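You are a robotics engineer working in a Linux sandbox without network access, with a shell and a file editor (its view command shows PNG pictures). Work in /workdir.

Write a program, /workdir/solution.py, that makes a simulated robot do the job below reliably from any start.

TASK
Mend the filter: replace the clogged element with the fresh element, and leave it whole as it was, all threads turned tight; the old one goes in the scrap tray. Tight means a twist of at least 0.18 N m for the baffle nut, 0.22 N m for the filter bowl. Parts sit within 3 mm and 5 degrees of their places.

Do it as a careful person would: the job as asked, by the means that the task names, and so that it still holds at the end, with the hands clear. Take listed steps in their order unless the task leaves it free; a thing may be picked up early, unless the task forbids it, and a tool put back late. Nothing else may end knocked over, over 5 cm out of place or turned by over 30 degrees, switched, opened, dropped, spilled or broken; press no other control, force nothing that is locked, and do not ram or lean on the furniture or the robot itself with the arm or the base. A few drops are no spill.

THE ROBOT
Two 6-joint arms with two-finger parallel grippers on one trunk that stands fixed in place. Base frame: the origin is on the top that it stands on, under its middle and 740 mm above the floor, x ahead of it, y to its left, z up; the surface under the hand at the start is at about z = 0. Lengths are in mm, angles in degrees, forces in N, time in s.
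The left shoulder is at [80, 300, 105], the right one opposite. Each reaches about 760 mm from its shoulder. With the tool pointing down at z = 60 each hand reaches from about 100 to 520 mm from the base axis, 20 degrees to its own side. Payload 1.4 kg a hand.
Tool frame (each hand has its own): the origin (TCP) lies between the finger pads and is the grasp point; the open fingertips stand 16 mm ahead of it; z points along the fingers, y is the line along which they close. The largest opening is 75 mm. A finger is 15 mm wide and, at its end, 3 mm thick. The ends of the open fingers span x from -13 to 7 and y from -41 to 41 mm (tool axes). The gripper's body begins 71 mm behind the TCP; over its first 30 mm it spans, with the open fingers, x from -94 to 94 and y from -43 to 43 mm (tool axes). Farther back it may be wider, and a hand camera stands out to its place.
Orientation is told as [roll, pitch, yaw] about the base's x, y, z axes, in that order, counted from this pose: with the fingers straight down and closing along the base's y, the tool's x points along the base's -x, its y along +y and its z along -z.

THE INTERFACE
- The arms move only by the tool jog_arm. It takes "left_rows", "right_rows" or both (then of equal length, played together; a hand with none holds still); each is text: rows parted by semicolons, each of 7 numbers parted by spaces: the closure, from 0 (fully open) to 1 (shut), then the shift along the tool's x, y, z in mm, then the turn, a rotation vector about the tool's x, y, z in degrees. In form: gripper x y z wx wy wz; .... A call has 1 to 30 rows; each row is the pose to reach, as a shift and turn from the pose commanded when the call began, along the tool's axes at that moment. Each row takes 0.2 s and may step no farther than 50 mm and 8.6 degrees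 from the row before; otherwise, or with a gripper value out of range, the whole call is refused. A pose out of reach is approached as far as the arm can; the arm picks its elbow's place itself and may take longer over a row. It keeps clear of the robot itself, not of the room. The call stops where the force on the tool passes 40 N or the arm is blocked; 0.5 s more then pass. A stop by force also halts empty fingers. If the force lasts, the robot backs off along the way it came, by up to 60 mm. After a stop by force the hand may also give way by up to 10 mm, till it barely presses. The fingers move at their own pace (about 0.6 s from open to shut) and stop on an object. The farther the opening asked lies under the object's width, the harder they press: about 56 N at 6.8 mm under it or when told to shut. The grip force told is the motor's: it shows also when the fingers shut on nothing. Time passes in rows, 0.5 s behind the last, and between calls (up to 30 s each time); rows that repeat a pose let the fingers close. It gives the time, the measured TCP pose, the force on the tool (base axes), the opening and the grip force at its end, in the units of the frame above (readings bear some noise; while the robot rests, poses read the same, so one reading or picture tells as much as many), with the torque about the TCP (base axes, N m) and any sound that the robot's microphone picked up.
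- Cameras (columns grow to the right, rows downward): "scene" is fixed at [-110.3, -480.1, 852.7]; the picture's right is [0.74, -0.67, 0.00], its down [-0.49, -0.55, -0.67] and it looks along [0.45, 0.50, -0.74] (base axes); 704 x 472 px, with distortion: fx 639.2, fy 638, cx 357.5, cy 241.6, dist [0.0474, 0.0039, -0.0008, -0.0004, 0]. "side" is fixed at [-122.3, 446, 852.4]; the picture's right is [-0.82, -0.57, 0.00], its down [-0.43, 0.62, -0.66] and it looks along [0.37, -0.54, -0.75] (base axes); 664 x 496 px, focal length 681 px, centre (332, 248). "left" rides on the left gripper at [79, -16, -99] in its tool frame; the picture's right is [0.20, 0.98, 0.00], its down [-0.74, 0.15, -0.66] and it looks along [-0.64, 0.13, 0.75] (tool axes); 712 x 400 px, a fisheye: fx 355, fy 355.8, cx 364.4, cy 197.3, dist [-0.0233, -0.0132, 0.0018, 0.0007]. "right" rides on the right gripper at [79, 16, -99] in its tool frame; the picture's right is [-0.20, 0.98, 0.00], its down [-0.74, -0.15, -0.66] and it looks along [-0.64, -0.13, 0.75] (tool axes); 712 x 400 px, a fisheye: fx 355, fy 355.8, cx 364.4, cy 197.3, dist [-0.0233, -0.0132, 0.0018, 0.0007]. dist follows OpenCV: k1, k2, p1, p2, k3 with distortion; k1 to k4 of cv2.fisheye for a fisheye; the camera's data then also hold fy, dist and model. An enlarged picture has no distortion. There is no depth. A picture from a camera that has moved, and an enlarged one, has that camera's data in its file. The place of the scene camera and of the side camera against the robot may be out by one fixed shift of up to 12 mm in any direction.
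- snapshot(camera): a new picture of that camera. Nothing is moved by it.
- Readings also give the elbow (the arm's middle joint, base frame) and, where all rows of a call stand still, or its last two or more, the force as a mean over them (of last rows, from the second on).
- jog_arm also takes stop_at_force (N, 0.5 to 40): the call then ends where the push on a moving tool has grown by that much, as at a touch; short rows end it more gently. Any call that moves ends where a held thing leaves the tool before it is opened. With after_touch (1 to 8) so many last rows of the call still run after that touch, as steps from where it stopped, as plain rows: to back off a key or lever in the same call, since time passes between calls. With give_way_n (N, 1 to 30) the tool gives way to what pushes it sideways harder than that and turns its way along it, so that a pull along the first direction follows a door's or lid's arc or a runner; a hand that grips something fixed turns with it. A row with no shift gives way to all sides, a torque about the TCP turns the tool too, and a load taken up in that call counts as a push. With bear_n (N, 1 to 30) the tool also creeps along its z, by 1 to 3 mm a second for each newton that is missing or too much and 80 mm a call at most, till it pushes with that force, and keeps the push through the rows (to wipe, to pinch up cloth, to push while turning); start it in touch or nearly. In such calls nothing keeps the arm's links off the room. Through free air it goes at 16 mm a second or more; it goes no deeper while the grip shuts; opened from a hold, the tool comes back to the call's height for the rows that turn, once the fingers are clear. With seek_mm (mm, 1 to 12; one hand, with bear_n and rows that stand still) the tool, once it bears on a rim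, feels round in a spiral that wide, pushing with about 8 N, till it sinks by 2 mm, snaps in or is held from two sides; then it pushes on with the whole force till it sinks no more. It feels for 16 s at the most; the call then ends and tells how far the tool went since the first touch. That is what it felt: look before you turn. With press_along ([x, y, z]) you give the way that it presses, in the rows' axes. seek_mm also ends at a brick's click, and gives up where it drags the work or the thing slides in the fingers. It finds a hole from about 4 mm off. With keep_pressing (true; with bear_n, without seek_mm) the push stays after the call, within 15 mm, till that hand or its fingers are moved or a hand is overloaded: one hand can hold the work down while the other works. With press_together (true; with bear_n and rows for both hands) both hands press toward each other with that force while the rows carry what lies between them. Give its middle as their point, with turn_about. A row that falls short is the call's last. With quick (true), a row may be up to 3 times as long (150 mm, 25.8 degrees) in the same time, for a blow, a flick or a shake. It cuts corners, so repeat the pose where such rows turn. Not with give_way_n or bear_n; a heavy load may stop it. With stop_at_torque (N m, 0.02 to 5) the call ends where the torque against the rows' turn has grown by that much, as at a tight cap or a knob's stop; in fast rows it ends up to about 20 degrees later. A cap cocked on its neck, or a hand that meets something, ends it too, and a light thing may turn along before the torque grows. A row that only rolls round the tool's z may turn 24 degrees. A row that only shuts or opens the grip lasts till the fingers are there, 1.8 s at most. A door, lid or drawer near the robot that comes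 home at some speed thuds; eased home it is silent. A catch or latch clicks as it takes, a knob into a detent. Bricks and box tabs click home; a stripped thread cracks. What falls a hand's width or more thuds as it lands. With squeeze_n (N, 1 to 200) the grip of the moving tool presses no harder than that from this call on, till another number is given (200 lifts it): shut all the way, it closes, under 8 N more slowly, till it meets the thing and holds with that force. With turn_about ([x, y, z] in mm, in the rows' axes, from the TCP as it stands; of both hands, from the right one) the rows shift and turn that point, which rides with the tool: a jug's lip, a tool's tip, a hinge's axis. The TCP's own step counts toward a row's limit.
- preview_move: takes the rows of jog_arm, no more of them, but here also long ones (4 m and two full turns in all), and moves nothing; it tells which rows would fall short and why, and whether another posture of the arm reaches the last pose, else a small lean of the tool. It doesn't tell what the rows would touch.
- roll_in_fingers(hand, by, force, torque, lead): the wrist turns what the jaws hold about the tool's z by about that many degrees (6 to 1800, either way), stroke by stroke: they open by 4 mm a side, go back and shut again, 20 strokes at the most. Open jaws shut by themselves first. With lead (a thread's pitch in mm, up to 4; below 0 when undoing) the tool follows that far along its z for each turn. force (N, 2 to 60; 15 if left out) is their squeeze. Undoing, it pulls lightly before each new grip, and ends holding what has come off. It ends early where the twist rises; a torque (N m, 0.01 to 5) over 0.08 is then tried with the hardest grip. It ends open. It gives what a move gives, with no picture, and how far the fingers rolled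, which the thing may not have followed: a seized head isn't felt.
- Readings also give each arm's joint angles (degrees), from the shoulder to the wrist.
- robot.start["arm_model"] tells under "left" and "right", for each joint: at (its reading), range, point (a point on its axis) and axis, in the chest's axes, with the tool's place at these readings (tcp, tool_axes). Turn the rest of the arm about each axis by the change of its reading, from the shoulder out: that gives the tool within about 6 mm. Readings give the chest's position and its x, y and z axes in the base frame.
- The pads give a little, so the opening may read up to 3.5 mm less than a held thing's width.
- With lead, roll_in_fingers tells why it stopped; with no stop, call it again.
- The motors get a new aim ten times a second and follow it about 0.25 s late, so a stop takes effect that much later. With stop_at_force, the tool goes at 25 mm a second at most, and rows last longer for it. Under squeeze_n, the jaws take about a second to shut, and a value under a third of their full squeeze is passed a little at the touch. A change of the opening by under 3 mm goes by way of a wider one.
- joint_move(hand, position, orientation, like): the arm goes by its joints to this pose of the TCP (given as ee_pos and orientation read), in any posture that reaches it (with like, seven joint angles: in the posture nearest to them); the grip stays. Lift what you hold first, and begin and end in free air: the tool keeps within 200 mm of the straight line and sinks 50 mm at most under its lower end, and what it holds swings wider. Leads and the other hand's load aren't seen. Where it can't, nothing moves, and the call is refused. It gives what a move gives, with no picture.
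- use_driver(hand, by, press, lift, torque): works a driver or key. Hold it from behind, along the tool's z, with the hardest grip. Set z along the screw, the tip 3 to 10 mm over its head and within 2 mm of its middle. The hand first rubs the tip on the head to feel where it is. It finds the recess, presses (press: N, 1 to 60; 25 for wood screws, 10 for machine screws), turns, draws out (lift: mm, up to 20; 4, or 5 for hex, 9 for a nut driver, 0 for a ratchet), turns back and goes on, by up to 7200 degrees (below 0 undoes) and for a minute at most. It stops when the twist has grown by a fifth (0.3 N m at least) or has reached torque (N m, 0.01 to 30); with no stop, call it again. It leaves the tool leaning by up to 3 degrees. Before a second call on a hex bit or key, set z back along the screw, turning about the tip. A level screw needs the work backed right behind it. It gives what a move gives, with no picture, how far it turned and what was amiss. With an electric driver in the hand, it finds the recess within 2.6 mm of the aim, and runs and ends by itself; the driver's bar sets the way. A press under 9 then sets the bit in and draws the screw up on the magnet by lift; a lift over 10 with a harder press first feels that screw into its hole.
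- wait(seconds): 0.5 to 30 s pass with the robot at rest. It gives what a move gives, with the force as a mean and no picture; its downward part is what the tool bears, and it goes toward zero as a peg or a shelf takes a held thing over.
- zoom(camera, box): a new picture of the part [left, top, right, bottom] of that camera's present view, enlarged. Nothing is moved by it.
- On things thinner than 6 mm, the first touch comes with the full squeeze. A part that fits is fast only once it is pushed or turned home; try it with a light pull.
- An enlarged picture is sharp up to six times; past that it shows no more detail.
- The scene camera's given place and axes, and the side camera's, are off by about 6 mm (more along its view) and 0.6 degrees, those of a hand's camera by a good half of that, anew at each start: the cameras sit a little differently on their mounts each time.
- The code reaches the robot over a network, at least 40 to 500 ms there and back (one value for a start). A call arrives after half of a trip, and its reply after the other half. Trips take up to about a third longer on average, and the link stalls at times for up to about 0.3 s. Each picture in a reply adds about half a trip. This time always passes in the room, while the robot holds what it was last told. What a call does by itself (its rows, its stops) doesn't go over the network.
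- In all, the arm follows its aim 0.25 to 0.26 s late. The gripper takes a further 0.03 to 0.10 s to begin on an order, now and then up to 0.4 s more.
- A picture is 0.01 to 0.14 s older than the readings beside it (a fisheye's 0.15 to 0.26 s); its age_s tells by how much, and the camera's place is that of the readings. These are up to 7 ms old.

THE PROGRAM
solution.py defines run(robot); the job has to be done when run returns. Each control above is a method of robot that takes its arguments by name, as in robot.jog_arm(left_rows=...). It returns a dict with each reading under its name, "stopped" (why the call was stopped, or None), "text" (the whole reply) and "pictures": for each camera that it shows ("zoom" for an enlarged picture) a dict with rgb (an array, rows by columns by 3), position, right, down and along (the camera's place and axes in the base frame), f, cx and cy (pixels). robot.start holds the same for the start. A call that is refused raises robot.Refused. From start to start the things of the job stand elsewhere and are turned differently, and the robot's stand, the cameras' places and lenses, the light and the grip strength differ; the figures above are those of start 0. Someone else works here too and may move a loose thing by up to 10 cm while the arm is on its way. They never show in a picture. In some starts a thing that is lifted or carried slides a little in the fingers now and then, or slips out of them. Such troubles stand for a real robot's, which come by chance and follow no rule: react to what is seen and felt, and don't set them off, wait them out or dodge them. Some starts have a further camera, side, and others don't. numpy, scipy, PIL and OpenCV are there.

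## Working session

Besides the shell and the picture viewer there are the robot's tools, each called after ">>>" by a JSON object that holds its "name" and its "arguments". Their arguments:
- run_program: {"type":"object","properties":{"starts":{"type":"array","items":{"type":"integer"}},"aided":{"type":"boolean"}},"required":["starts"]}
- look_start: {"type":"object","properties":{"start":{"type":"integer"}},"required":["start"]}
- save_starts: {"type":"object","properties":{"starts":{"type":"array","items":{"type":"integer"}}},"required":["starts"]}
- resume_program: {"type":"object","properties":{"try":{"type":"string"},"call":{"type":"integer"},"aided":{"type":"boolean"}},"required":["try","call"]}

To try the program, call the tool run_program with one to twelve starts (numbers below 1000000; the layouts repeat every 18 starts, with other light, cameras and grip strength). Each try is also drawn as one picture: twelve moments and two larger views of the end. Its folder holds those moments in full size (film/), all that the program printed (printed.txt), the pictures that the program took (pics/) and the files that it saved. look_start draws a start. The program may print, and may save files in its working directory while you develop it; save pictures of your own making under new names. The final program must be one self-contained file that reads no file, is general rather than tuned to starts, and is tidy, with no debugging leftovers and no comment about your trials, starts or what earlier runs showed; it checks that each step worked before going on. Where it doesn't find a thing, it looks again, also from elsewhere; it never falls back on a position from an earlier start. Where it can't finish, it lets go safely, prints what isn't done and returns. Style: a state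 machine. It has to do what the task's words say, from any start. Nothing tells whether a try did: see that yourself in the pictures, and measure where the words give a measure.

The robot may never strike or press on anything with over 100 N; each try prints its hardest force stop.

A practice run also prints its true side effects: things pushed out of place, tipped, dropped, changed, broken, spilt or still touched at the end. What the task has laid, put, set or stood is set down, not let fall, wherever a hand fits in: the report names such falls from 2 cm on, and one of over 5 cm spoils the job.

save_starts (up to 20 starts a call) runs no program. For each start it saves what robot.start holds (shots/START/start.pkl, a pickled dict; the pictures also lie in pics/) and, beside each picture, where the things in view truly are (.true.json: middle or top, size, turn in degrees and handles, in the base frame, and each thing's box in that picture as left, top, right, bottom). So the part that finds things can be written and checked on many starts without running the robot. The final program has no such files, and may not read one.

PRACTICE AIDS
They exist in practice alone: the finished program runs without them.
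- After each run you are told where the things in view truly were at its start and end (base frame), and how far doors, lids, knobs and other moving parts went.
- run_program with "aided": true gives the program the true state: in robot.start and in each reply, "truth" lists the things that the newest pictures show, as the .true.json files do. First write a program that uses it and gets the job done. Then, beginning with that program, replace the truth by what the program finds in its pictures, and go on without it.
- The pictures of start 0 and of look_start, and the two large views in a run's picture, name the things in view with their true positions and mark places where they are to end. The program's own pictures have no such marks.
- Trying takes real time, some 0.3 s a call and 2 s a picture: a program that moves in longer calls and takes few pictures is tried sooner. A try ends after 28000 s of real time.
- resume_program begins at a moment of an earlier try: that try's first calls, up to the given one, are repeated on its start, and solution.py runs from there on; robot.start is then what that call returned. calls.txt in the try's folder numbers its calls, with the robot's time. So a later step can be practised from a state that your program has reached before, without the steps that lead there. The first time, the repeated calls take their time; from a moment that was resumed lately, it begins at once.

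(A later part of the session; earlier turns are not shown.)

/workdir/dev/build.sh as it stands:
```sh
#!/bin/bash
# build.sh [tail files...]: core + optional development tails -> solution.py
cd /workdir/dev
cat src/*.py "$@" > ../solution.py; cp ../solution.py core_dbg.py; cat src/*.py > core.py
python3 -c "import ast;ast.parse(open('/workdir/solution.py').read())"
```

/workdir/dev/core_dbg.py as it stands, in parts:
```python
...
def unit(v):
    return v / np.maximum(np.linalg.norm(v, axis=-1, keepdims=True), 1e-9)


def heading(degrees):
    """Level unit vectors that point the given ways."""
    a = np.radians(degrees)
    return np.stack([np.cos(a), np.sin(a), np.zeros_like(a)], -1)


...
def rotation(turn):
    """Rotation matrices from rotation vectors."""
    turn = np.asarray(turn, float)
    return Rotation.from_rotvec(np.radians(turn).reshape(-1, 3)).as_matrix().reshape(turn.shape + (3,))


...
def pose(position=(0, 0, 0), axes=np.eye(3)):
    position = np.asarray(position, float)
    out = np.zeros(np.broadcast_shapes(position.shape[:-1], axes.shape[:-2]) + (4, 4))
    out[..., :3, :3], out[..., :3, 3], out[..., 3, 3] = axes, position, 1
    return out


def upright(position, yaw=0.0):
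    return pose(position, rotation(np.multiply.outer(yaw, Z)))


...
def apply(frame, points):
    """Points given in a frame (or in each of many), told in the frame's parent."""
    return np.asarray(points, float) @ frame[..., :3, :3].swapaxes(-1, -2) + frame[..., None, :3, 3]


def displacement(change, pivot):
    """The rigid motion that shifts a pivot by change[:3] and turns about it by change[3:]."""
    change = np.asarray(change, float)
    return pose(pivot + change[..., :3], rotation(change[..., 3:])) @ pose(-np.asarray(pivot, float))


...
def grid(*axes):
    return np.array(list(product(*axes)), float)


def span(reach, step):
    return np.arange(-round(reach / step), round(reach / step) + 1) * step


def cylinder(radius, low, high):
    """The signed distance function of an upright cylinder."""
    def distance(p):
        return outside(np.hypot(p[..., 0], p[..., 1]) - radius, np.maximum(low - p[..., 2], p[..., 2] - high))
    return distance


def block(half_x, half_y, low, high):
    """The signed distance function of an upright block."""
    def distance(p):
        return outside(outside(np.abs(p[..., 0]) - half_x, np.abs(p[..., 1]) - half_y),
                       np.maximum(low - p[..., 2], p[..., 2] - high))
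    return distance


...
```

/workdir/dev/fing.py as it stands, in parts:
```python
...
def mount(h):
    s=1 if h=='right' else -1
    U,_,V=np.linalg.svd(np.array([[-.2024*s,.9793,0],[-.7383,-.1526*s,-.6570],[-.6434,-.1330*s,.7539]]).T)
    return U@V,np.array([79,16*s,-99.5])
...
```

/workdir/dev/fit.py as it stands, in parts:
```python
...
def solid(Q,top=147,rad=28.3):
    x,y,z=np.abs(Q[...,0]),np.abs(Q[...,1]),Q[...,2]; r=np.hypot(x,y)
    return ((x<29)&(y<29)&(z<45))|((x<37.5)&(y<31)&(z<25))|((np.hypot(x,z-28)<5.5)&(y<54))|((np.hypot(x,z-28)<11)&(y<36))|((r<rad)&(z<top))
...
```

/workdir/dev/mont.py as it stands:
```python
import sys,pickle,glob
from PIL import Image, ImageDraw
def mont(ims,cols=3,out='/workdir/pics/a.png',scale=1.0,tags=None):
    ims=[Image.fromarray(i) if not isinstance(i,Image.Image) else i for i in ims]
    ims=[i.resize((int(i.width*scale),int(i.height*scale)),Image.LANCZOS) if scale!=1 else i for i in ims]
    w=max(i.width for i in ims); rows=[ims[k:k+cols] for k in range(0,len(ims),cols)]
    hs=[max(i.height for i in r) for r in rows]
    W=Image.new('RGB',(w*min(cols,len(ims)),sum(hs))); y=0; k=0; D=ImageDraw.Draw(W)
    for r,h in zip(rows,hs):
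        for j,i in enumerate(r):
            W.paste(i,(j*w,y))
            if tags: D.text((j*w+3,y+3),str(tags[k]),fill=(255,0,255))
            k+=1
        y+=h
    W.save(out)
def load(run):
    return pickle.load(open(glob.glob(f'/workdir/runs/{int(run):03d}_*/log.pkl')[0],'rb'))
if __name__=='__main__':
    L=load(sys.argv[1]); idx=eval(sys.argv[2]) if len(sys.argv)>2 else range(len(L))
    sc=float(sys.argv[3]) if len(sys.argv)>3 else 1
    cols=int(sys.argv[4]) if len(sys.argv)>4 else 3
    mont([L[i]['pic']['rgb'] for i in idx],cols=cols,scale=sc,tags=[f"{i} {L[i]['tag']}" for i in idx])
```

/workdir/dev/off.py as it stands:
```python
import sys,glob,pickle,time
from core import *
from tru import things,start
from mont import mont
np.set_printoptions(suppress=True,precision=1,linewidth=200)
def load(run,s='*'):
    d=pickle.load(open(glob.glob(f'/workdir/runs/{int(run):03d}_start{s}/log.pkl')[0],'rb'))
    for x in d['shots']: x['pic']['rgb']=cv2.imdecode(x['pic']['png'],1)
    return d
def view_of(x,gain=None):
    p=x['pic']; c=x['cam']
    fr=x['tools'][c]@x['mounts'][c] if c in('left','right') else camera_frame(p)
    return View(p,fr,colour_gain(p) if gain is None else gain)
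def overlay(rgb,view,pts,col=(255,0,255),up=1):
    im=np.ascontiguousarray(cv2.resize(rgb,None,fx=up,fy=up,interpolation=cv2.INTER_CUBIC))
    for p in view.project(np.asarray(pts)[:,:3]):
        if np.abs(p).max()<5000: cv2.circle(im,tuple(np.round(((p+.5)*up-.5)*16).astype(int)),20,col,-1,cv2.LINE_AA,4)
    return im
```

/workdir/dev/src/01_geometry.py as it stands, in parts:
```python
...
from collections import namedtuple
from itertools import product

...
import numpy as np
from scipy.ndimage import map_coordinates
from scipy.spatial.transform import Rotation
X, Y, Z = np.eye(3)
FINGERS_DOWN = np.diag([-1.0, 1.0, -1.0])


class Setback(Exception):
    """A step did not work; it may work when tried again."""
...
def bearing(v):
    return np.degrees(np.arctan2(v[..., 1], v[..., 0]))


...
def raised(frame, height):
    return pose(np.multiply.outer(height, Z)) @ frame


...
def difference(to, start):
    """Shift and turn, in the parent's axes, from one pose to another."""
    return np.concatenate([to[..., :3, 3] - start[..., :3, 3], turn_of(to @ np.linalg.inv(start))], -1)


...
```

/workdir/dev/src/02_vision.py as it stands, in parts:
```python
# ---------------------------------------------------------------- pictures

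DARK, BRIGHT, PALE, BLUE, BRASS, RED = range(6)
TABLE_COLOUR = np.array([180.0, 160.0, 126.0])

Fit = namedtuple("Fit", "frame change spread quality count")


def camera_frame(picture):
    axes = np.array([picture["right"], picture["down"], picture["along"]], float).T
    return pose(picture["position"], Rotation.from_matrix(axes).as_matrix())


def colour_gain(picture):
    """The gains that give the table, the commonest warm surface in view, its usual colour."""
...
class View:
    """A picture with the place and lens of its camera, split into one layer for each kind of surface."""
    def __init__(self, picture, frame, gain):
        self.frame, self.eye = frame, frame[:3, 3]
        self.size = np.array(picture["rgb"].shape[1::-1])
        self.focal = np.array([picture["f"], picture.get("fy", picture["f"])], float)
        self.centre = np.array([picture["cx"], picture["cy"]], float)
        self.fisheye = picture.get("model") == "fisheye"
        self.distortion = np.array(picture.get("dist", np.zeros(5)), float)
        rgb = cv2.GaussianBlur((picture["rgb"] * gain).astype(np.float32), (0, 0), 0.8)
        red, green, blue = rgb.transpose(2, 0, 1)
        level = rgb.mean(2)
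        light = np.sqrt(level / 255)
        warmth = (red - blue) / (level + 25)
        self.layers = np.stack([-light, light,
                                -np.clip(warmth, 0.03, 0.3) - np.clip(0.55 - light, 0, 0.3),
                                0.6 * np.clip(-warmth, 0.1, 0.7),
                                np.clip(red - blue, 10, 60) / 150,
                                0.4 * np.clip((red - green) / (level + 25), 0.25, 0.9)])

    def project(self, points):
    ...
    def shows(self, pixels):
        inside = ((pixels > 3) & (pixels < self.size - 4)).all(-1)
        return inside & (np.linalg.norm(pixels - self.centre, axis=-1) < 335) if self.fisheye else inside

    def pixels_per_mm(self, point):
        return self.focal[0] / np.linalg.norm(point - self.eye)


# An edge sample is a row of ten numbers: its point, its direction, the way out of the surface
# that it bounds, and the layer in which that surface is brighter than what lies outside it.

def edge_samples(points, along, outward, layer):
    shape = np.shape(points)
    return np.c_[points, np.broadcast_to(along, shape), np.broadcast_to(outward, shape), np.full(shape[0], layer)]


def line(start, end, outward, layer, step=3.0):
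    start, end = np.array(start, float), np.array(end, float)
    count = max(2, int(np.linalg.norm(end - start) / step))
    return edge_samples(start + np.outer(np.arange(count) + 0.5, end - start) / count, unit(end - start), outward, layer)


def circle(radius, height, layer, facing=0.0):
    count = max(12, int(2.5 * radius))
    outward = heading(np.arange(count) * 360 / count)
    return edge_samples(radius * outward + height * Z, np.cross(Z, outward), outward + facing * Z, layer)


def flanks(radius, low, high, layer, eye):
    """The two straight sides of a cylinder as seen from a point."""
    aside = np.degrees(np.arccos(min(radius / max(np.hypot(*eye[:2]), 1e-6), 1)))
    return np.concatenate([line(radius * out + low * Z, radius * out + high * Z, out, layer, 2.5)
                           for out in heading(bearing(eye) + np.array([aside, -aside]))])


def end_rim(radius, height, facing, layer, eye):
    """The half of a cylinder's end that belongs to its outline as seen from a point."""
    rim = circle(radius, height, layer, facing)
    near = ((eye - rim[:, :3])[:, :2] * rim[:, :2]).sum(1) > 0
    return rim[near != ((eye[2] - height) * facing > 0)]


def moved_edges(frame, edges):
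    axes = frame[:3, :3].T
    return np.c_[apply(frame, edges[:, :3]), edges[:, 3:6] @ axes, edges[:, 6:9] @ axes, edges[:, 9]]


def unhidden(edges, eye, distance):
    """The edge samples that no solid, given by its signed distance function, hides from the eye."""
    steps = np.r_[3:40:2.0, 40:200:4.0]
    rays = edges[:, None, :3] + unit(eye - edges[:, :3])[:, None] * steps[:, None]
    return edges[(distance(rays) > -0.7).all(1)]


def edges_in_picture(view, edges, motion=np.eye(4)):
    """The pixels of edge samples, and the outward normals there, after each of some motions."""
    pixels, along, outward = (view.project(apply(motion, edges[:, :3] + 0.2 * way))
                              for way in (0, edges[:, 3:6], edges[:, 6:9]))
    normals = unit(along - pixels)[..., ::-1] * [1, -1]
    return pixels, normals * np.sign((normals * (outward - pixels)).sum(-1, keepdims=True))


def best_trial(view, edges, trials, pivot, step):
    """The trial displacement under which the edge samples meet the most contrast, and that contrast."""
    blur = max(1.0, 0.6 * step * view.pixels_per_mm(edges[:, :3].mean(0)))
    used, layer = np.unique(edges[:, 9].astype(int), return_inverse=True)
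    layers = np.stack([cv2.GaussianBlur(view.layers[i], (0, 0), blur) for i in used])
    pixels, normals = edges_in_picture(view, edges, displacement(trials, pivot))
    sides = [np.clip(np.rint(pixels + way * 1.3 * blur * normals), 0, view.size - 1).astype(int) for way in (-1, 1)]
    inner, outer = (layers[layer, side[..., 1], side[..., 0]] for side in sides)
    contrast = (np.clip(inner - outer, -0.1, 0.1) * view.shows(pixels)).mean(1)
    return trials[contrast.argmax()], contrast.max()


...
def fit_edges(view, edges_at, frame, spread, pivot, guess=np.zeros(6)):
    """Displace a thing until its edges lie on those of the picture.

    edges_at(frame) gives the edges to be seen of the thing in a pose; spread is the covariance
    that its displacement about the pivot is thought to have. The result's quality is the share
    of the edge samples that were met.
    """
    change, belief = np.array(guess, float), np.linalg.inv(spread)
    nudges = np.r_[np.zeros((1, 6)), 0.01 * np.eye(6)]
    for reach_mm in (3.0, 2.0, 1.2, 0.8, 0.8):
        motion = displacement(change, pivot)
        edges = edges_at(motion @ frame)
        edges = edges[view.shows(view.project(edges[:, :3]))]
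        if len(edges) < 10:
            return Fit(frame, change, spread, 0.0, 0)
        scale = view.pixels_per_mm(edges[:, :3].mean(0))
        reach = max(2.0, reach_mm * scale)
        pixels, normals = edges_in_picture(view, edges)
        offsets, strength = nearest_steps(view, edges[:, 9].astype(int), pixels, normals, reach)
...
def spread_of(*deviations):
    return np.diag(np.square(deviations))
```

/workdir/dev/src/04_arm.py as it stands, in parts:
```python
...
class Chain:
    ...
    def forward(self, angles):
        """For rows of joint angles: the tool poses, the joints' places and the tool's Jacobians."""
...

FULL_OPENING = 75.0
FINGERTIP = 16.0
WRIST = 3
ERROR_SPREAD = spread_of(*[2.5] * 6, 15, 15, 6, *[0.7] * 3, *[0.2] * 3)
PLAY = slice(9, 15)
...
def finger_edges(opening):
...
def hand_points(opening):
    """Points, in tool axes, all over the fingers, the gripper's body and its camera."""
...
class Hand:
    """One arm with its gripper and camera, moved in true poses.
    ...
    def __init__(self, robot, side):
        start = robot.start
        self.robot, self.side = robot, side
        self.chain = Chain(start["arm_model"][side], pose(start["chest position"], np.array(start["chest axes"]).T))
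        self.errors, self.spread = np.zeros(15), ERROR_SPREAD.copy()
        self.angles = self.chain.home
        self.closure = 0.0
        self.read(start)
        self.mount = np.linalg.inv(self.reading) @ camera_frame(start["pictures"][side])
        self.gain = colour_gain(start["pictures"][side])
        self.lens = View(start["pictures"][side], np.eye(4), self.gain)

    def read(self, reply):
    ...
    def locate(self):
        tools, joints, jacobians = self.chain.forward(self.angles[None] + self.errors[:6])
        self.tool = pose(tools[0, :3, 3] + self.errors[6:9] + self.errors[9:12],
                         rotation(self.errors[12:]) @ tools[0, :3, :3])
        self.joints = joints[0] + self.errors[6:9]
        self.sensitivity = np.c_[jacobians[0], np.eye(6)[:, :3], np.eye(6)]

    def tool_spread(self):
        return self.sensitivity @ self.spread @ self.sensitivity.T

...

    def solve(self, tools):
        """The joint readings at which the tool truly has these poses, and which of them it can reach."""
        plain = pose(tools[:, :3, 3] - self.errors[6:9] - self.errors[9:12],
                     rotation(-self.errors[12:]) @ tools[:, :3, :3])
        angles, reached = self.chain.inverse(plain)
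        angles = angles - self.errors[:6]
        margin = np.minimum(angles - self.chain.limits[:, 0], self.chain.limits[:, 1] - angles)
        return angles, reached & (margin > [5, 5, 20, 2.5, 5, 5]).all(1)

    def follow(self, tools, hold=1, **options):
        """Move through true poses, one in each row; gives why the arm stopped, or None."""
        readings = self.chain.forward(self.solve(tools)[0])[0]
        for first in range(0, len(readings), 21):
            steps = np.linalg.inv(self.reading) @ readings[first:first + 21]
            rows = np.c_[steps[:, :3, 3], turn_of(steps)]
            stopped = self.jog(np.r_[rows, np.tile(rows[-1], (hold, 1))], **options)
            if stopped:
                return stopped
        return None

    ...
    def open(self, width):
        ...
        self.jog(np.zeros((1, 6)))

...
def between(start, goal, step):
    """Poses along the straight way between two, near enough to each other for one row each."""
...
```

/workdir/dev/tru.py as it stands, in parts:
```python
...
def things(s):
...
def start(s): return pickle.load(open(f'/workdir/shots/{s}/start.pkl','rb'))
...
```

View /workdir/pics/a.png

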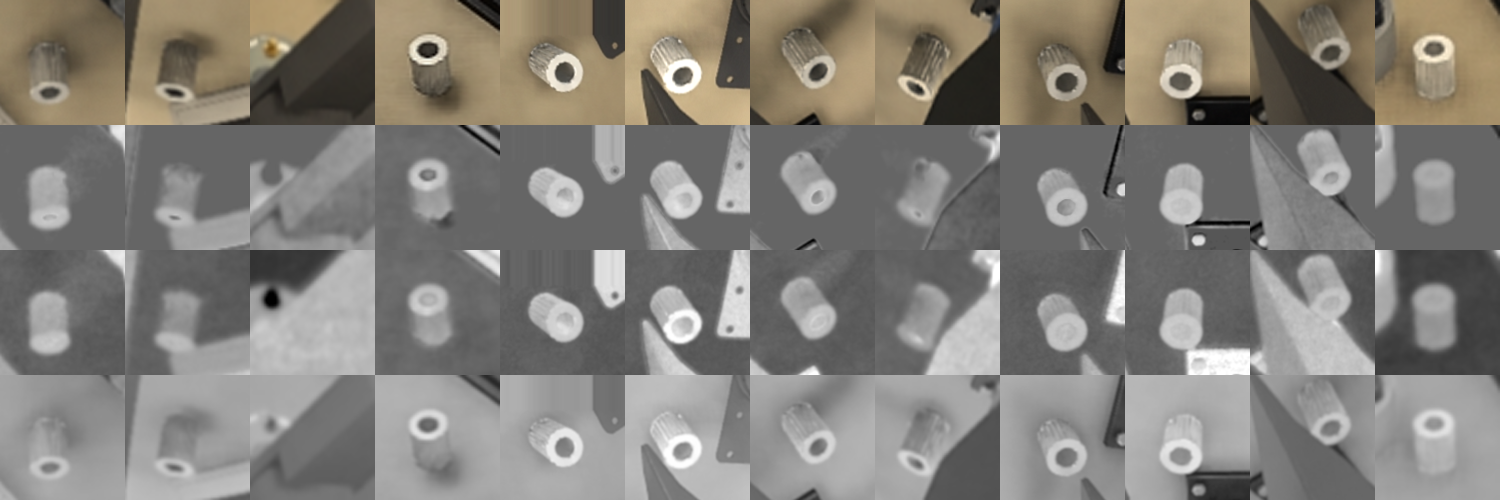

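```bash
cd /workdir/dev; python3 - <<'E'
s=open('src/02_vision.py').read()
s=s.replace("""        self.layers = np.stack([-light, light,
                                -np.clip(warmth, 0.03, 0.3) - np.clip(0.55 - light, 0, 0.3),
""","""        self.layers = np.stack([-light, np.sqrt(blue / 255), -np.clip(warmth, 0.05, 0.4),
""").replace("        light = np.sqrt(level / 255)\n","        light = np.sqrt(level / 255)\n")
s=s.replace('''def best_trial(view, edges, trials, pivot, step):
    """The trial displacement under which the edge samples meet the most contrast, and that contrast."""''','''def contrasts(view, edges, motions, step):
    """The mean contrast that edge samples meet after each of some motions, which lie a step apart."""''')
s=s.replace("pixels, normals = edges_in_picture(view, edges, displacement(trials, pivot))","pixels, normals = edges_in_picture(view, edges, motions)")
s=s.replace("""    contrast = (np.clip(inner - outer, -0.1, 0.1) * view.shows(pixels)).mean(1)
    return trials[contrast.argmax()], contrast.max()
""","""    return (np.clip(inner - outer, -0.1, 0.1) * view.shows(pixels)).mean(1)
""")
open('src/02_vision.py','w').write(s)
E
cat > src/03_things.py <<'E'
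# ---------------------------------------------------------------- things
# Each thing is described in a frame at the middle of its foot, z up.

class Thing:
    """Something on the table: its solids, the edges that it shows an eye, and its pose if known."""

    def __init__(self, name, solids, edges=None, frame=None):
        self.name, self.solids, self.edges, self.frame = name, solids, edges, frame

    def own_distance(self, points):
        return np.minimum.reduce([solid(points) for solid in self.solids])

    def distance(self, points):
        return self.own_distance((points - self.frame[:3, 3]) @ self.frame[:3, :3])


def filter_edges(eye):
    """The base plate, its four bolt heads and the two brass ports."""
    edges = []
    for out, along, half, length in ((X, Y, 43.0, 67), (-X, Y, 43.0, 67), (Y, X, 68.1, 42), (-Y, X, 68.1, 42)):
        ahead, up = unit(np.array([eye @ out - half, eye[2] - 5]))
        if not 0.03 < ahead < 0.5:  # seen at a grazing angle, the edge melts into its shadow
            middle = out * (half + 1.5 * up) + Z * ((1.5 if ahead > 0.03 else 8.5) - 1.5 * ahead)
            edges.append(line(middle - length * along, middle + length * along, out, DARK, 3.9))
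    corners = 5.5 * heading(np.arange(7) * 60.0)
    for bolt in grid([-33, 33], [-58, 58], [14.5]):
        edges += [line(bolt + a, bolt + b, a + b, BRIGHT) for a, b in zip(corners, corners[1:])]
    along_y = pose(28.3 * Z, rotation(-90 * X))
    for low in (-51, 39):
        edges.append(moved_edges(along_y, flanks(5.8, low, low + 12, BRASS, apply(np.linalg.inv(along_y), [eye])[0])))
    return np.concatenate(edges)


def ring_edges(eye):
    """The blue ring at the foot of the bowl."""
    return np.concatenate([end_rim(28.9, 0.3, -1, BLUE, eye), flanks(29.0, 1, 17, BLUE, eye)])


def bowl_edges(eye):
    inner = circle(25.3, 18, BLUE) * [1, 1, 1, 1, 1, 1, -1, -1, 1, 1]
    return np.concatenate([ring_edges(eye), inner, flanks(3, 91, 96, BRASS, eye), end_rim(2.8, 97, 1, BRASS, eye),
                           flanks(6, 84, 88, BRASS, eye)])


def nut_edges(eye):
    edges = np.concatenate([end_rim(17, 0.5, -1, DARK, eye), end_rim(17, 3.5, 1, DARK, eye),
                            flanks(12.3, 5, 17, DARK, eye), end_rim(12.3, 18, 1, DARK, eye)])
    # Black does not show against black: keep only what stands against the background.
    behind = edges[:, None, :3] + unit(edges[:, :3] - eye)[:, None] * np.arange(2, 40.0)[:, None]
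    return edges[(cylinder(17, 0, 4)(behind) > -0.5).all(1)]


def element_edges(eye, wall, cap):
    """The outline of a filter element, and the hole in the end that faces the eye."""
    edges = [flanks(14.6, 3, 37, wall, eye)]
    for height, facing in ((0, -1), (40, 1)):
        if (eye[2] - height) * facing > 0.3 * np.hypot(*eye[:2]):
            rim = circle(15, height, cap, facing) if cap == BRIGHT else end_rim(15, height, facing, cap, eye)
            edges += [rim, circle(8, height, DARK), circle(8, height, DARK)]
        else:
            edges.append(end_rim(15, height, facing, wall, eye))
    return np.concatenate(edges)


def tray_edges(eye):
    edges = []
    for out, along, half, length in ((X, Y, 55, 58), (-X, Y, 55, 58), (Y, X, 70, 43), (-Y, X, 70, 43)):
        middle = out * half + Z * (2 if eye @ out > half else 24)
        edges.append(line(middle - length * along, middle + length * along, out, RED, 5.0))
    return np.concatenate(edges)


BOARD_FOOT, BOARD_TOP = np.array([-96.0, 0, 0]), np.array([48.0, 0, 263])


def board_distance(points):
    """The leaflet's board leans back over its base; the space under it counts as solid."""
    facing = unit(np.cross(BOARD_TOP - BOARD_FOOT, Y))
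    return np.maximum((points - BOARD_FOOT) @ facing, block(97, 210, -50, 265)(points))


def leaflet_edges(eye=None):
    """The board's outline: paler than the table and, higher up, brighter than the room."""
    up, middle = BOARD_TOP - BOARD_FOOT, (BOARD_FOOT + BOARD_TOP) / 2
    edges = [line(BOARD_FOOT - 210 * Y, BOARD_FOOT + 210 * Y, -X, PALE, 18),
             line(BOARD_TOP - 210 * Y, BOARD_TOP + 210 * Y, up, BRIGHT, 25)]
    for side in (-210 * Y, 210 * Y):
        edges += [line(BOARD_FOOT + side, middle + side, side, PALE, 30), line(middle + side, BOARD_TOP + side, side, BRIGHT, 30)]
    edges = np.concatenate(edges)
    edges[:, 6:9] = unit(edges[:, 6:9])
    return edges


E
./build.sh; cat > t13.py <<'E'
from off import *
from scipy.ndimage import maximum_filter
xs,ys,ws=np.arange(330,700,10.),span(300,15),span(30,5)
G=grid(xs,ys,ws); M=upright(np.c_[G[:,:2],np.zeros(len(G))],G[:,2]); E=leaflet_edges()
def cs(v):
    EE=moved_edges(upright([500,0,0]),E); return contrasts(v,EE,M@upright([-500,0,0]),10).reshape(len(xs),len(ys),len(ws))
for s in range(36):
    d=start(s); L=things(s)['leaflet']; tr=np.array([*L['centre'][:2],L['yaw']+90]); out=[]; S={}; t=time.time()
    for c in ('scene','side','left','right'):
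        p=d['pictures'][c]; S[c]=cs(View(p,camera_frame(p),colour_gain(p)))
    f=lambda A:(G[A.argmax()]-tr).round().astype(int).tolist()
    m={c:(maximum_filter(S[c],3)+S[c])/2 for c in S}
    print(s,f(S['scene']),'%.3f'%S['scene'].max(),f(S['side']),'%.3f'%S['side'].max(),'| scene+hands',f(m['scene']+m['left']+m['right']),'all',f(sum(m.values())),'%.1fs'%(time.time()-t))
E
python3 t13.py
```

```text
0 [-11, -10, 2] 0.049 [19, -10, 2] 0.063 | scene+hands [-11, -10, 2] all [-1, -10, 7] 5.2s
1 [-11, 1, 1] 0.086 [-1, 1, 1] 0.080 | scene+hands [-11, 1, 1] all [-1, 1, 1] 4.6s
2 [39, -44, 10] 0.057 [-1, 1, 0] 0.068 | scene+hands [29, -29, 5] all [9, -14, 5] 5.0s
3 [12, -24, 1] 0.068 [12, 21, 1] 0.050 | scene+hands [12, -24, 1] all [12, -9, 1] 4.7s
4 [10, -5, -1] 0.053 [0, -5, 4] 0.031 | scene+hands [10, -5, -1] all [10, 10, -1] 4.9s
5 [3, -30, 0] 0.052 [3, 0, 0] 0.073 | scene+hands [3, -15, -5] all [3, -15, 0] 5.0s
6 [-3, -8, -3] 0.067 [-3, 22, -3] 0.057 | scene+hands [-3, -8, -3] all [-3, -8, -3] 4.8s
7 [-14, 10, 1] 0.080 [-14, 10, 1] 0.079 | scene+hands [-4, -5, -4] all [-4, 10, 1] 5.1s
8 [11, 24, 2] 0.048 [1, 9, 2] 0.063 | scene+hands [1, -6, 2] all [1, 9, 2] 4.3s
9 [0, 5, -1] 0.058 [10, 5, -1] 0.062 | scene+hands [0, 5, -1] all [0, 5, -1] 4.3s
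10 [0, 8, -4] 0.070 [10, -7, 1] 0.045 | scene+hands [10, 8, 1] all [10, 8, 1] 5.1s
11 [5, 13, 0] 0.088 [15, 13, 0] 0.055 | scene+hands [5, 13, 0] all [5, 13, 0] 4.1s
12 [8, 8, -1] 0.075 [-2, 8, -1] 0.047 | scene+hands [8, -7, -1] all [-2, 8, -1] 4.4s
13 [-16, 0, -1] 0.079 [-6, 0, -1] 0.036 | scene+hands [-6, 0, -1] all [-6, 0, -1] 4.7s
14 [24, 1, 0] 0.056 [24, -14, 0] 0.064 | scene+hands [14, 1, 0] all [24, 1, 0] 4.8s
15 [10, 16, 0] 0.062 [0, 1, 0] 0.055 | scene+hands [10, 16, 0] all [10, 16, 0] 5.0s
16 [19, -5, 2] 0.078 [-1, -20, 2] 0.046 | scene+hands [19, -5, 2] all [9, -20, -3] 4.0s
17 [24, -6, 1] 0.066 [14, -21, 1] 0.046 | scene+hands [24, -6, 1] all [14, -6, 1] 3.8s
18 [-1, -10, 2] 0.046 [9, 5, 2] 0.065 | scene+hands [-1, -10, 2] all [-1, -10, 2] 4.8s
19 [-1, 16, 1] 0.065 [-1, -44, 1] 0.057 | scene+hands [-11, 16, 1] all [-1, 1, 1] 4.9s
20 [-1, -14, 0] 0.059 [9, 1, 0] 0.066 | scene+hands [-1, 1, 0] all [9, 1, 0] 4.2s
21 [22, 36, -4] 0.058 [2, 6, 1] 0.068 | scene+hands [12, 6, 1] all [12, 6, 1] 4.2s
22 [-180, -5, 39] 0.051 [-180, -65, 14] 0.035 | scene+hands [10, -5, -1] all [10, -5, -1] 4.4s
23 [-17, 0, 0] 0.081 [3, 15, 0] 0.051 | scene+hands [-7, 0, -5] all [-7, 0, 0] 4.5s
24 [27, -53, 7] 0.056 [-3, 7, 2] 0.040 | scene+hands [-3, 37, 7] all [7, -23, 2] 4.5s
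25 [6, 10, 1] 0.079 [6, 10, 1] 0.047 | scene+hands [6, 10, -4] all [6, 10, 1] 4.3s
26 [-9, 9, 2] 0.059 [11, -6, 2] 0.060 | scene+hands [-9, 9, 2] all [1, -6, 2] 4.4s
27 [10, -10, -1] 0.062 [10, 5, -1] 0.072 | scene+hands [0, -10, -1] all [0, 5, -1] 4.4s
28 [10, 8, 1] 0.067 [-10, 8, 1] 0.064 | scene+hands [10, 8, 1] all [10, 8, 1] 4.6s
29 [-5, -17, 0] 0.083 [-5, 13, 0] 0.054 | scene+hands [-5, -2, 0] all [-5, -2, 0] 4.8s
30 [8, -7, -1] 0.050 [-2, 38, -1] 0.071 | scene+hands [8, -7, -1] all [8, -7, -1] 4.7s
31 [24, -45, 4] 0.074 [4, 15, -1] 0.064 | scene+hands [14, -30, 4] all [4, -15, -1] 4.7s
32 [14, 1, 0] 0.080 [24, 1, 0] 0.072 | scene+hands [4, 1, 0] all [14, 1, 0] 4.0s
33 [-10, 16, 0] 0.067 [20, 46, 0] 0.034 | scene+hands [0, 16, 0] all [0, 16, 0] 4.6s
34 [9, 10, -3] 0.076 [9, -5, 2] 0.056 | scene+hands [9, 10, 2] all [9, 10, 2] 4.7s
35 [24, 9, 1] 0.062 [4, 9, 1] 0.063 | scene+hands [24, 9, 1] all [-6, 9, 6] 4.2s
```

```bash
cd /workdir/dev; python3 - <<'E'
s=open('src/02_vision.py').read()
s=s.replace("""        self.layers = np.stack([-light, np.sqrt""","""        self.stains = {"white": np.clip((0.33 - warmth) / 0.15, 0, 1) * np.clip((light - 0.45) / 0.1, 0, 1),
                       "black": np.clip((0.6 - light) / 0.12, 0, 1),
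                       "brown": np.clip((0.68 - light) / 0.12, 0, 1) * np.clip((warmth - 0.15) / 0.15, 0, 1),
                       "blue": np.clip((-warmth - 0.1) / 0.2, 0, 1),
                       "red": np.clip(((red - green) / (level + 25) - 0.35) / 0.2, 0, 1)}
        self.layers = np.stack([-light, np.sqrt""")
s=s.replace("""    def pixels_per_mm(self, point):
        return self.focal[0] / np.linalg.norm(point - self.eye)
""","""    def pixels_per_mm(self, point):
        return self.focal[0] / np.linalg.norm(point - self.eye)

    def blobs(self, colour, height, radius):
        \"\"\"Places on the table over which a patch of a colour and size seems to lie, the clearest first.\"\"\"
        spots = WORK_AREA + height * Z
        pixels = self.project(spots).astype(np.float32)
        plan = cv2.remap(self.stains[colour], pixels, None, cv2.INTER_LINEAR) * self.shows(pixels)
        blur = 0.7 * radius / AREA_STEP
        clearness = cv2.GaussianBlur(plan, (0, 0), blur) - cv2.GaussianBlur(plan, (0, 0), 2 * blur)
        peaks = (clearness == maximum_filter(clearness, int(2 * blur) + 1)) & (clearness > 0.08)
        return WORK_AREA[peaks][np.argsort(-clearness[peaks])]
""")
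s=s.replace("""TABLE_COLOUR = np.array([180.0, 160.0, 126.0])
""","""TABLE_COLOUR = np.array([180.0, 160.0, 126.0])
AREA_STEP = 3.0
WORK_AREA = np.stack(np.meshgrid(np.arange(-20, 560, AREA_STEP), span(480, AREA_STEP), 0.0), -1)[:, :, 0]
""")
s=s.replace("""    for reach_mm in (3.0, 2.0, 1.2, 0.8, 0.8):
""","""    for reach_mm in (4.0, 2.5, 1.6, 1.0, 0.8, 0.8)[0 if np.any(guess) else 1:]:
""")
open('src/02_vision.py','w').write(s)
s=open('src/01_geometry.py').read()
s=s.replace("from scipy.ndimage import map_coordinates","from scipy.ndimage import map_coordinates, maximum_filter")
open('src/01_geometry.py','w').write(s)
s=open('src/03_things.py').read()
s=s.replace('''class Thing:
    """Something on the table: its solids, the edges that it shows an eye, and its pose if known."""

    def __init__(self, name, solids, edges=None, frame=None):
        self.name, self.solids, self.edges, self.frame = name, solids, edges, frame
''','''Blob = namedtuple("Blob", "colour height radius")
Thread = namedtuple("Thread", "pitch length torque")


@dataclass(eq=False)
class Thing:
    """Something on the table: its solids, how it looks, and its pose if that is known."""
    name: str
    solids: list
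    edges: object = None     # gives the edge samples that an eye at some point would see
    blob: Blob = None        # the patch of colour by which it is first spotted
    yaws: tuple = (0.0,)     # the turns in which it looks different
    frame: np.ndarray = None
''')
s=s.replace('''def filter_edges(eye):''','''@dataclass(eq=False)
class Part(Thing):
    """A round part of the filter that the hands take up."""
    radius: float = 0.0
    height: float = 0.0
    grip: float = 0.0        # the TCP's height over its foot when it is gripped
    width: float = 0.0       # the opening read when it is gripped
    squeeze: float = 0.0
    seat: float = 0.0        # its foot's height when it is home on the filter
    clear: float = 0.0       # its foot's height when it is lifted clear of the filter
    thread: Thread = None
    mounted: bool = False

    @property
    def opening(self):
        return min(self.width + 26, FULL_OPENING)

    def skin(self):
        """Points all over it."""
        rim = self.radius * heading(np.arange(0, 360, 30.0))
        return np.concatenate([rim + level * Z for level in np.linspace(0, self.height, 4)] + [[0 * Z]])


def filter_edges(eye):''')
s=s.rstrip('\n')+'''


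def make_filter():
    solids = [block(45, 70, 0, 10), block(36, 30, 0, 24), block(28, 28, 0, 44), block(6, 53, 22, 34),
              block(10, 36, 18, 38), cylinder(29.5, 44, 50), cylinder(24, 50, 60), cylinder(3, 50, 100)]
    return Thing("filter", solids, filter_edges, Blob("blue", 62, 28), tuple(np.arange(-90, 90, 6.0)))


def make_tray():
    solids = [block(55, 70, 0, 4), lambda p: np.maximum(block(55, 70, 0, 25)(p), -block(49, 64, -50, 99)(p))]
    return Thing("scrap tray", solids, tray_edges, Blob("red", 12, 50), tuple(np.arange(-90, 90, 6.0)))


def make_bowl():
    return Part("filter bowl", [cylinder(29, 0, 18), cylinder(28, 0, 80), cylinder(6, 0, 97)], bowl_edges,
                Blob("blue", 12, 28), radius=29, height=97, grip=39, width=55, squeeze=30, seat=50, clear=116,
                thread=Thread(pitch=2.0, length=6.0, torque=0.5), mounted=True)


def make_nut():
    return Part("baffle nut", [cylinder(17, 0, 4), cylinder(12.3, 0, 18)], nut_edges, Blob("black", 8, 16),
                radius=17, height=18, grip=22.5, width=24.4, squeeze=25, seat=90, clear=108,
                thread=Thread(pitch=1.0, length=6.0, torque=0.4), mounted=True)


def make_element(name, colour, wall, cap, mounted):
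    return Part(name, [cylinder(14.6, 0, 40)], lambda eye: element_edges(eye, wall, cap), Blob(colour, 22, 16),
                radius=15, height=40, grip=32, width=29, squeeze=18, seat=50, clear=108, mounted=mounted)


'''
open('src/03_things.py','w').write(s)
s=open('src/01_geometry.py').read()
s=s.replace("from itertools import product","from dataclasses import dataclass\nfrom itertools import product")
s=s.replace("FINGERS_DOWN = np.diag([-1.0, 1.0, -1.0])\n","FINGERS_DOWN = np.diag([-1.0, 1.0, -1.0])\nFULL_OPENING = 75.0\nFINGERTIP = 16.0\n")
open('src/01_geometry.py','w').write(s)
s=open('src/04_arm.py').read()
s=s.replace("FULL_OPENING = 75.0\nFINGERTIP = 16.0\nWRIST = 3\n","")
s=s.replace("""        self.closure = 0.0
        self.read(start)
""","""        self.closure = 0.0
        self.load = None   # the part in the fingers
        self.hold = None   # the tool's pose in that part's frame
        self.read(start)
""")
s=s.replace("""        self.sensitivity = np.c_[jacobians[0], np.eye(6)[:, :3], np.eye(6)]
""","""        self.sensitivity = np.c_[jacobians[0], np.eye(6)[:, :3], np.eye(6)]
        if self.load:
            self.load.frame = self.tool @ np.linalg.inv(self.hold)
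""")
s=s.replace('''    def solve(self, tools):''','''    def find_fingers(self, views):
        """Tell from the fingers' outline in some views where the camera really sits on the hand."""
        edges, fits = finger_edges(self.opening), []
        for view in views:
            tool = view.frame @ np.linalg.inv(self.mount)
            shifts = grid(span(11, 0.7), span(11, 0.7), [0]) @ view.frame[:3, :3].T
            shift = shifts[contrasts(view, moved_edges(tool, edges), pose(shifts), 0.7).argmax()]
            fit = fit_edges(view, lambda frame: moved_edges(frame, edges), tool, spread_of(4, 4, 4, 0.35, 0.35, 0.35),
                            view.eye, np.r_[shift, 0, 0, 0])
            if fit.quality > 0.45:
                fits.append(difference(np.linalg.inv(fit.frame) @ view.frame, self.mount))
        if fits:
            self.mount = displacement(np.median(fits, 0), self.mount[:3, 3]) @ self.mount
        return bool(fits)

    def finger_distance(self, points):
        return finger_distance((points - self.tool[:3, 3]) @ self.tool[:3, :3], self.opening)

    def solve(self, tools):''')
s=s.replace('''    def follow(self, tools''','''    def within_reach(self, tool):
        """The same pose, leaning away from the shoulder as little as the wrist's range allows, or None."""
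        axis = np.cross(unit((tool[:3, 3] - self.chain.base) * [1, 1, 0]), Z)
        leaning = pose(tool[:3, 3], rotation(np.outer(np.arange(0, 40, 2.5), axis)) @ tool[:3, :3])
        reached = self.solve(leaning)[1]
        if reached[0]:
            return tool
        return leaning[min(reached.argmax() + 1, len(leaning) - 1)] if reached.any() else None

    def follow(self, tools''')
open('src/04_arm.py','w').write(s)
E
cat > src/05_scene.py <<'E'
# ---------------------------------------------------------------- the scene

LINK_RADIUS = 50.0
GOOD_FIT = 0.55


def link_points(joints, tools):
    """Points along the axes of the upper arm, and along those from the elbow to the gripper's body."""
    body = apply(tools, [[-44, 0, -125]])[..., 0, :]
    def along(a, b, count):
        return np.linspace(a, b, count, axis=-2)
    upper = along(joints[..., 1, :], joints[..., 2, :], 7)
    lower = np.concatenate([along(joints[..., 2, :], joints[..., 3, :], 7), along(joints[..., 4, :], body, 3)], -2)
    return upper, lower


def least_gap(a, b):
    return np.linalg.norm(a[..., :, None, :] - b[..., None, :, :], axis=-1).min((-1, -2))


class Scene:
    """What is known of the things on the table; finds them in views and finds ways between them."""

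    def __init__(self, hands):
        self.hands = hands
        self.filter, self.tray = make_filter(), make_tray()
        self.bowl, self.nut = make_bowl(), make_nut()
        self.clogged = make_element("clogged element", "brown", DARK, DARK, mounted=True)
        self.fresh = make_element("fresh element", "white", PALE, BRIGHT, mounted=False)
        self.leaflet = Thing("leaflet", [board_distance], leaflet_edges)
        self.parts = [self.bowl, self.nut, self.clogged, self.fresh]
        self.things = [self.filter, self.tray, self.leaflet, *self.parts,
                       Thing("mast", [cylinder(48, 0, 90), cylinder(28, 0, 800)], frame=pose())]
        self.things += [Thing("shoulder", [cylinder(45, 0, 140), block(38, 102, 0, 6)], frame=pose(hand.chain.base))
                        for hand in hands]

    def distance(self, points, without=()):
        return np.minimum.reduce([thing.distance(points) for thing in self.things
                                  if thing.frame is not None and thing not in without])

    def assembly(self):
        return [self.filter] + [part for part in self.parts if part.mounted]

    def on_axis(self, height):
        return self.filter.frame[:3, 3] + height * Z

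    # ------------------------------------------------------------ seeing

    def edges_seen(self, view, thing, edges=None):
        """Gives, for a pose of the thing, its edges that nothing known hides in the view."""
        def edges_at(frame):
            inverse = np.linalg.inv(frame)
            def solid(points):
                gaps = [self.distance(points, [thing]), *(hand.finger_distance(points) for hand in self.hands)]
                return np.minimum.reduce(gaps + [thing.own_distance(points @ inverse[:3, :3].T + inverse[:3, 3])])
            own = (edges or thing.edges)(apply(inverse, [view.eye])[0])
            return unhidden(moved_edges(frame, own), view.eye, solid)
        return edges_at

    def match(self, view, thing, frames, reach, edges=None):
        """Fit a thing that rests on the table in about one of some poses, give or take a reach."""
        edges_at = self.edges_seen(view, thing, edges)
        step = max(reach / 9, 1.5)
        shifts = grid(span(reach, step), span(reach, step), [0])
        best, start = 0.0, None
        for frame in frames:
            seen = edges_at(frame)
            if len(seen) >= 15:
                scores = contrasts(view, seen, pose(shifts), step) * np.sqrt(len(seen))
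                if scores.max() > best:
                    best, start = scores.max(), pose(shifts[scores.argmax()]) @ frame
        if start is None:
            return None
        fit = fit_edges(view, edges_at, start, spread_of(8, 8, 4, 2, 2, 4), start[:3, 3], np.full(6, 1e-6))
        return fit if fit.quality > GOOD_FIT and fit.count >= 25 else None

    def search(self, view, thing, edges=None):
        """Look for a thing all over the table; gives the best fit or None."""
        fits = []
        spots = view.blobs(*thing.blob)
        spots = spots[self.distance(spots + 8 * Z, [thing]) > 3]
        rays = spots[:, None] + unit(view.eye - spots)[:, None] * np.arange(20, 400, 8.0)[:, None]
        if self.leaflet.frame is not None and len(spots):
            spots = spots[self.leaflet.distance(rays).min(1) > -15]
        for spot in spots[:5]:
            fit = self.match(view, thing, upright(spot, np.array(thing.yaws)), thing.blob.radius, edges)
            if fit:
                fits.append(fit)
        return max(fits, key=lambda fit: fit.quality * np.sqrt(fit.count), default=None)

    def find_leaflet(self, views):
        """Lay the board's outline over all views at once, allowing each camera a little error."""
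        axes = np.arange(300, 720, 12.0), span(300, 15), span(30, 5)
        trials = grid(*axes)
        frames = upright(trials * [1, 1, 0], trials[:, 2])
        middle = pose(500 * X)
        total = 0
        for view in views:
            scores = contrasts(view, moved_edges(middle, leaflet_edges()), frames @ np.linalg.inv(middle), 10)
            scores = scores.reshape([len(axis) for axis in axes])
            total = total + scores + maximum_filter(scores, 3)
        self.leaflet.frame = frames[total.argmax()]

    # ------------------------------------------------------------ keeping clear

    def clearance(self, hand, tools, opening, without=()):
        """For each tool pose, the least gap between the arm with its load and anything else."""
        angles, reached = hand.solve(tools)
        joints = hand.chain.forward(angles + hand.errors[:6])[1] + hand.errors[6:9]
        upper, lower = link_points(joints, tools)
        points = apply(tools, hand_points(opening))
        without = [*without, hand.load]
        gaps = [self.distance(points, without).min(1), points[..., 2].min(1) + 12,
                self.distance(lower, without).min(1) - LINK_RADIUS, least_gap(points[:, -32:], upper) - 32]
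        if hand.load:
            gaps.append(self.distance(apply(tools @ np.linalg.inv(hand.hold), hand.load.skin()), without).min(1) + 6)
        for other in self.hands:
            if other is not hand:
                links = np.concatenate([*link_points(other.joints, other.tool),
                                        apply(other.tool, [[0, 0, -30], [-50, 0, -70], [60, 0, -95]])])
                gaps += [least_gap(points[:, ::3], links) - LINK_RADIUS, least_gap(lower, links) - 2 * LINK_RADIUS]
        return np.where(reached, np.minimum.reduce(gaps), -100.0)

    def best_yaw(self, hand, foot, hold, heights, opening, without=()):
        """How best to turn a hand that holds a part over a spot at several heights: (merit, yaw)."""
        aside = span(75, 15)
        yaws = bearing(foot - hand.chain.base) + aside
        tools = upright(foot + np.multiply.outer(heights, Z)[:, None], yaws) @ hold
        gaps = self.clearance(hand, tools.reshape(-1, 4, 4), opening, without).reshape(len(heights), -1).min(0)
        merits = np.minimum(gaps, 12 + 0.2 * np.minimum(gaps - 12, 40)) - 0.03 * np.abs(aside)
        return merits.max(), yaws[merits.argmax()]

    def route(self, hand, goal, wanted=16.0):
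        """Tool poses that lead up, across and down to a goal, no higher or wider than need be."""
        start = hand.tool
        way = (goal - start)[:3, 3] * [1, 1, 0]
        opening = hand.opening if hand.load else FULL_OPENING * (1 - hand.closure)
        best_cost, best = np.inf, None
        for rise, aside in sorted(product((0, 15, 35, 60, 90), (0, 60, -60, 120, -120)), key=lambda o: o[0] + abs(o[1]) / 2):
            detour = rise + abs(aside) / 2
            if detour >= best_cost:
                break
            level = max(start[2, 3], goal[2, 3]) + rise
            ends = [raised(end, level - end[2, 3]) for end in (start, goal)]
            across = between(*ends, 5.0)
            middle = pose(aside * np.cross(Z, unit(way))) @ across[(len(across) - 1) // 2]
            corners = [hand.within_reach(corner) for corner in (ends[0], middle, ends[1])]
            if any(corner is None for corner in corners):
                continue
            corners = [start, *corners, goal]
            tools = np.concatenate([between(a, b, 18.0) for a, b in zip(corners, corners[1:])
                                    if np.abs(difference(a, b)).max() > 0.5] + [goal[None]])
            gaps = self.clearance(hand, tools, opening)
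            allowed = min(3.0, gaps[0] - 2, gaps[-1] - 2)
            cost = detour + 0.5 * (np.maximum(wanted - gaps, 0) ** 2).sum()
            if gaps.min() >= max(allowed, -30) and cost < best_cost:
                best_cost, best = cost, tools
        if best is None:
            raise Setback(f"there is no free way for the {hand.side} hand")
        return best

    def parking_spot(self, hand):
        """A bare patch of table near the filter where the hand can set its load down and take it up again."""
        part = hand.load
        spots = grid(np.arange(100, 420, 15.0), span(360, 15), [0])
        reach = np.linalg.norm(spots - hand.chain.base, axis=1)
        low = self.distance(spots + 3 * Z, [part])
        room = self.distance(spots + 30 * Z, [part, self.leaflet])
        merits = (np.minimum(low, 70) + np.minimum(room, 115) - 0.25 * np.linalg.norm(spots - self.on_axis(0), axis=1)
                  - 0.5 * np.maximum(np.abs(reach - 260) - 50, 0))
        merits[low < part.radius + 20] = -np.inf
        options = []
        for index in np.argsort(-merits)[:60:2]:
            merit, yaw = self.best_yaw(hand, spots[index], hand.hold, [0, 50, 90], part.opening)
            options.append((merit, upright(spots[index], yaw)))
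            if merit > 14:
                break
        merit, spot = max(options, key=lambda option: option[0])
        if merit < 4:
            raise Setback(f"there is no room for the {part.name}")
        return spot


E
./build.sh; cat > t14.py <<'E'
from off import *
class R: pass
def scene_for(s,x=None):
    r=R(); r.start=start(s); H=[Hand(r,k) for k in('right','left')]; return Scene(H)
def pose_hands(S,x):
    for h in S.hands: h.read(x['read']); h.tool=x['tools'][h.side]
closed=lambda eye:np.concatenate([filter_edges(eye),moved_edges(pose(50*Z),ring_edges(eye))])
if __name__=='__main__':
  for s in (4,8,11,12,16):
    d=load(23,s); S=scene_for(s); T=things(s); L=T['leaflet']; S.leaflet.frame=upright([*L['centre'][:2],0],L['yaw']+90)
    for h in S.hands:
        m=h.mount.copy(); V=[view_of(x,h.gain) for x in d['shots'] if x['cam']==h.side]; ok=h.find_fingers(V); print(s,h.side,ok,difference(h.mount,m),end=' ')
    print()
    for i in (0,1,2,4,5,6,8,9):
        x=d['shots'][i]; pose_hands(S,x); v=view_of(x); out=[]; t=time.time()
        for th,n,e in((S.filter,'filter bowl',closed),(S.tray,'scrap tray',None),(S.fresh,'fresh element',None)):
            f=S.search(v,th,e)
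            out.append('%s %s y%.0f q%.2f n%d'%(th.name[:4],(f.frame[:3,3]-[*T[n]['centre'][:2],0]).round(),bearing(f.frame[:3,0]),f.quality,f.count) if f else '-')
        print('  ',i,' | '.join(out),'%.1fs'%(time.time()-t))
E
python3 t14.py
```

```text
4 right True [ 1.5 -0.5  7.7 -0.1 -0.   0. ] 4 left True [ 2.1  1.1 -4.2 -0.1  0.   0.1] 
   0 filt [8. 1. 3.] y-2 q0.76 n100 | - | fres [ 5. -2.  6.] y0 q0.97 n115 4.5s
   1 - | - | fres [ 5. -0.  6.] y-0 q0.96 n116 0.6s
   2 filt [6. 3. 4.] y-1 q0.77 n144 | scra [12. 15. -1.] y-1 q0.61 n49 | fres [ 3. -1.  9.] y-0 q0.98 n118 4.5s
   4 - | scra [  2. -10.  -6.] y2 q1.00 n76 | - 2.2s
   5 - | scra [-2. -5. -6.] y3 q0.79 n63 | - 2.0s
   6 filt [ 5.  1. -2.] y2 q0.70 n130 | scra [-4. -2. -8.] y3 q1.00 n80 | - 5.5s
   8 filt [ 4. -7.  1.] y1 q0.89 n152 | - | - 4.8s
   9 filt [ 2.  2. -5.] y0 q0.80 n121 | scra [-1. -1. -8.] y-1 q0.79 n63 | fres [ 2.  4. -3.] y4 q1.00 n122 4.5s
8 right True [-1.8  0.9  1.6 -0.3  0.2  0.1] 8 left True [-0.4  4.1 10.1 -0.6 -0.1  0. ] 
   0 filt [-37. -11.  -3.] y4 q0.66 n72 | - | fres [-26. -14.   0.] y-0 q0.95 n105 7.1s
   1 - | - | fres [-19. -16.  -1.] y-0 q0.77 n87 3.6s
   2 filt [-28.  -9.  -9.] y5 q0.70 n102 | - | fres [-16. -17.   0.] y-0 q0.84 n102 5.1s
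   4 filt [-16. -14.   7.] y-2 q0.69 n72 | scra [ -4. -14.   2.] y-3 q0.67 n49 | - 5.0s
   5 - | scra [ -5. -10.  -2.] y-3 q0.71 n54 | - 2.2s
   6 filt [-21.  -3.   9.] y-3 q0.86 n155 | scra [-9. -3.  6.] y-2 q1.00 n70 | - 5.2s
   8 filt [11.  1.  2.] y-1 q0.98 n180 | scra [ 7.  7. -6.] y-0 q1.00 n80 | fres [ 7.  3. -0.] y0 q1.00 n121 5.0s
   9 filt [-2.  1. -3.] y0 q0.75 n123 | scra [ 4.  1. -2.] y-1 q0.64 n51 | - 5.4s
11 right True [-2.9  1.3 -1.3 -0.2 -0.   0. ] 11 left True [ 2.4 -1.2  4.4 -0.3  0.3  0.1] 
   0 filt [ 4. -0. -2.] y-0 q0.71 n79 | - | - 3.6s
   1 filt [ 9.  2. -3.] y-1 q0.60 n112 | - | fres [ 7.  1. -5.] y-0 q0.94 n113 4.4s
   2 filt [11.  4. -1.] y-0 q0.76 n107 | scra [13. 23. -6.] y-0 q0.72 n58 | fres [ 9.  4. -3.] y-0 q0.93 n112 4.7s
   4 - | scra [-8. 21. -0.] y-5 q0.86 n31 | - 5.0s
   5 filt [-23.  15. -10.] y-5 q0.81 n149 | scra [-5. 14. -2.] y-5 q0.93 n66 | - 5.4s
   6 filt [-22.  14. -10.] y-4 q0.74 n108 | scra [-5. 12. -2.] y-5 q0.85 n68 | - 5.8s
   8 filt [ 3. 12. -1.] y1 q0.87 n155 | scra [ 3. 12. -2.] y1 q0.62 n36 | - 4.9s
   9 filt [ 5. 13. -0.] y-1 q0.71 n108 | - | fres [ 18. 184.  -0.] y-0 q0.56 n68 4.6s
12 right True [ 2.9  1.8 -5.1 -0.2  0.   0.2] 12 left True [ 2.1  0.8  3.3 -0.3 -0.3  0.4] 
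   0 filt [-6. -3. -6.] y2 q0.90 n91 | - | - 3.8s
   1 - | - | fres [ 1. -1. -7.] y0 q0.88 n107 2.4s
   2 filt [-3.  7. -8.] y1 q0.82 n151 | - | fres [ 0.  4. -7.] y-0 q0.88 n106 4.9s
   4 filt [-8. -5.  7.] y0 q0.96 n106 | scra [-11.  -5.   2.] y1 q1.00 n52 | - 5.2s
   5 - | scra [-10.  -2.  -2.] y1 q1.00 n60 | - 5.2s
   6 filt [-9.  2.  2.] y0 q0.88 n162 | scra [-10.   1.  -1.] y0 q0.98 n60 | - 5.2s
   8 filt [ 6.  7. -1.] y1 q0.75 n138 | - | fres [ 9.  6. -2.] y-0 q1.00 n121 5.0s
   9 filt [ 1.  5. -5.] y-0 q0.92 n160 | scra [ -2.   8. -10.] y0 q1.00 n80 | fres [3. 6. 0.] y0 q0.99 n120 5.0s
16 right True [ 0.9 -0.2  0.9 -0.2  0.  -0.1] 16 left True [ 0.6  0.2  1.8  0.2 -0.1 -0.1] 
   0 filt [11. -3. -2.] y-1 q0.82 n89 | scra [15.  5. -4.] y2 q0.79 n38 | - 4.7s
   1 filt [11. -1.  1.] y-1 q0.69 n84 | - | fres [14. -1.  4.] y-0 q0.87 n105 3.6s
   2 filt [13.  2.  1.] y-2 q0.77 n142 | - | - 4.5s
   4 - | scra [  6. -13.  -7.] y-1 q0.84 n67 | - 1.9s
   5 - | scra [-1. -9.  0.] y-0 q0.59 n46 | - 2.2s
   6 filt [-4. -6. 10.] y-1 q0.70 n129 | scra [ -1. -11.  -0.] y-0 q0.76 n57 | - 4.7s
   8 - | scra [16. -4. -4.] y0 q0.70 n56 | - 1.9s
   9 filt [ 5. -4. -2.] y0 q0.88 n149 | scra [ 3. -7. -5.] y1 q0.79 n63 | fres [ 5. -3. -3.] y-4 q0.88 n106 4.9s
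```

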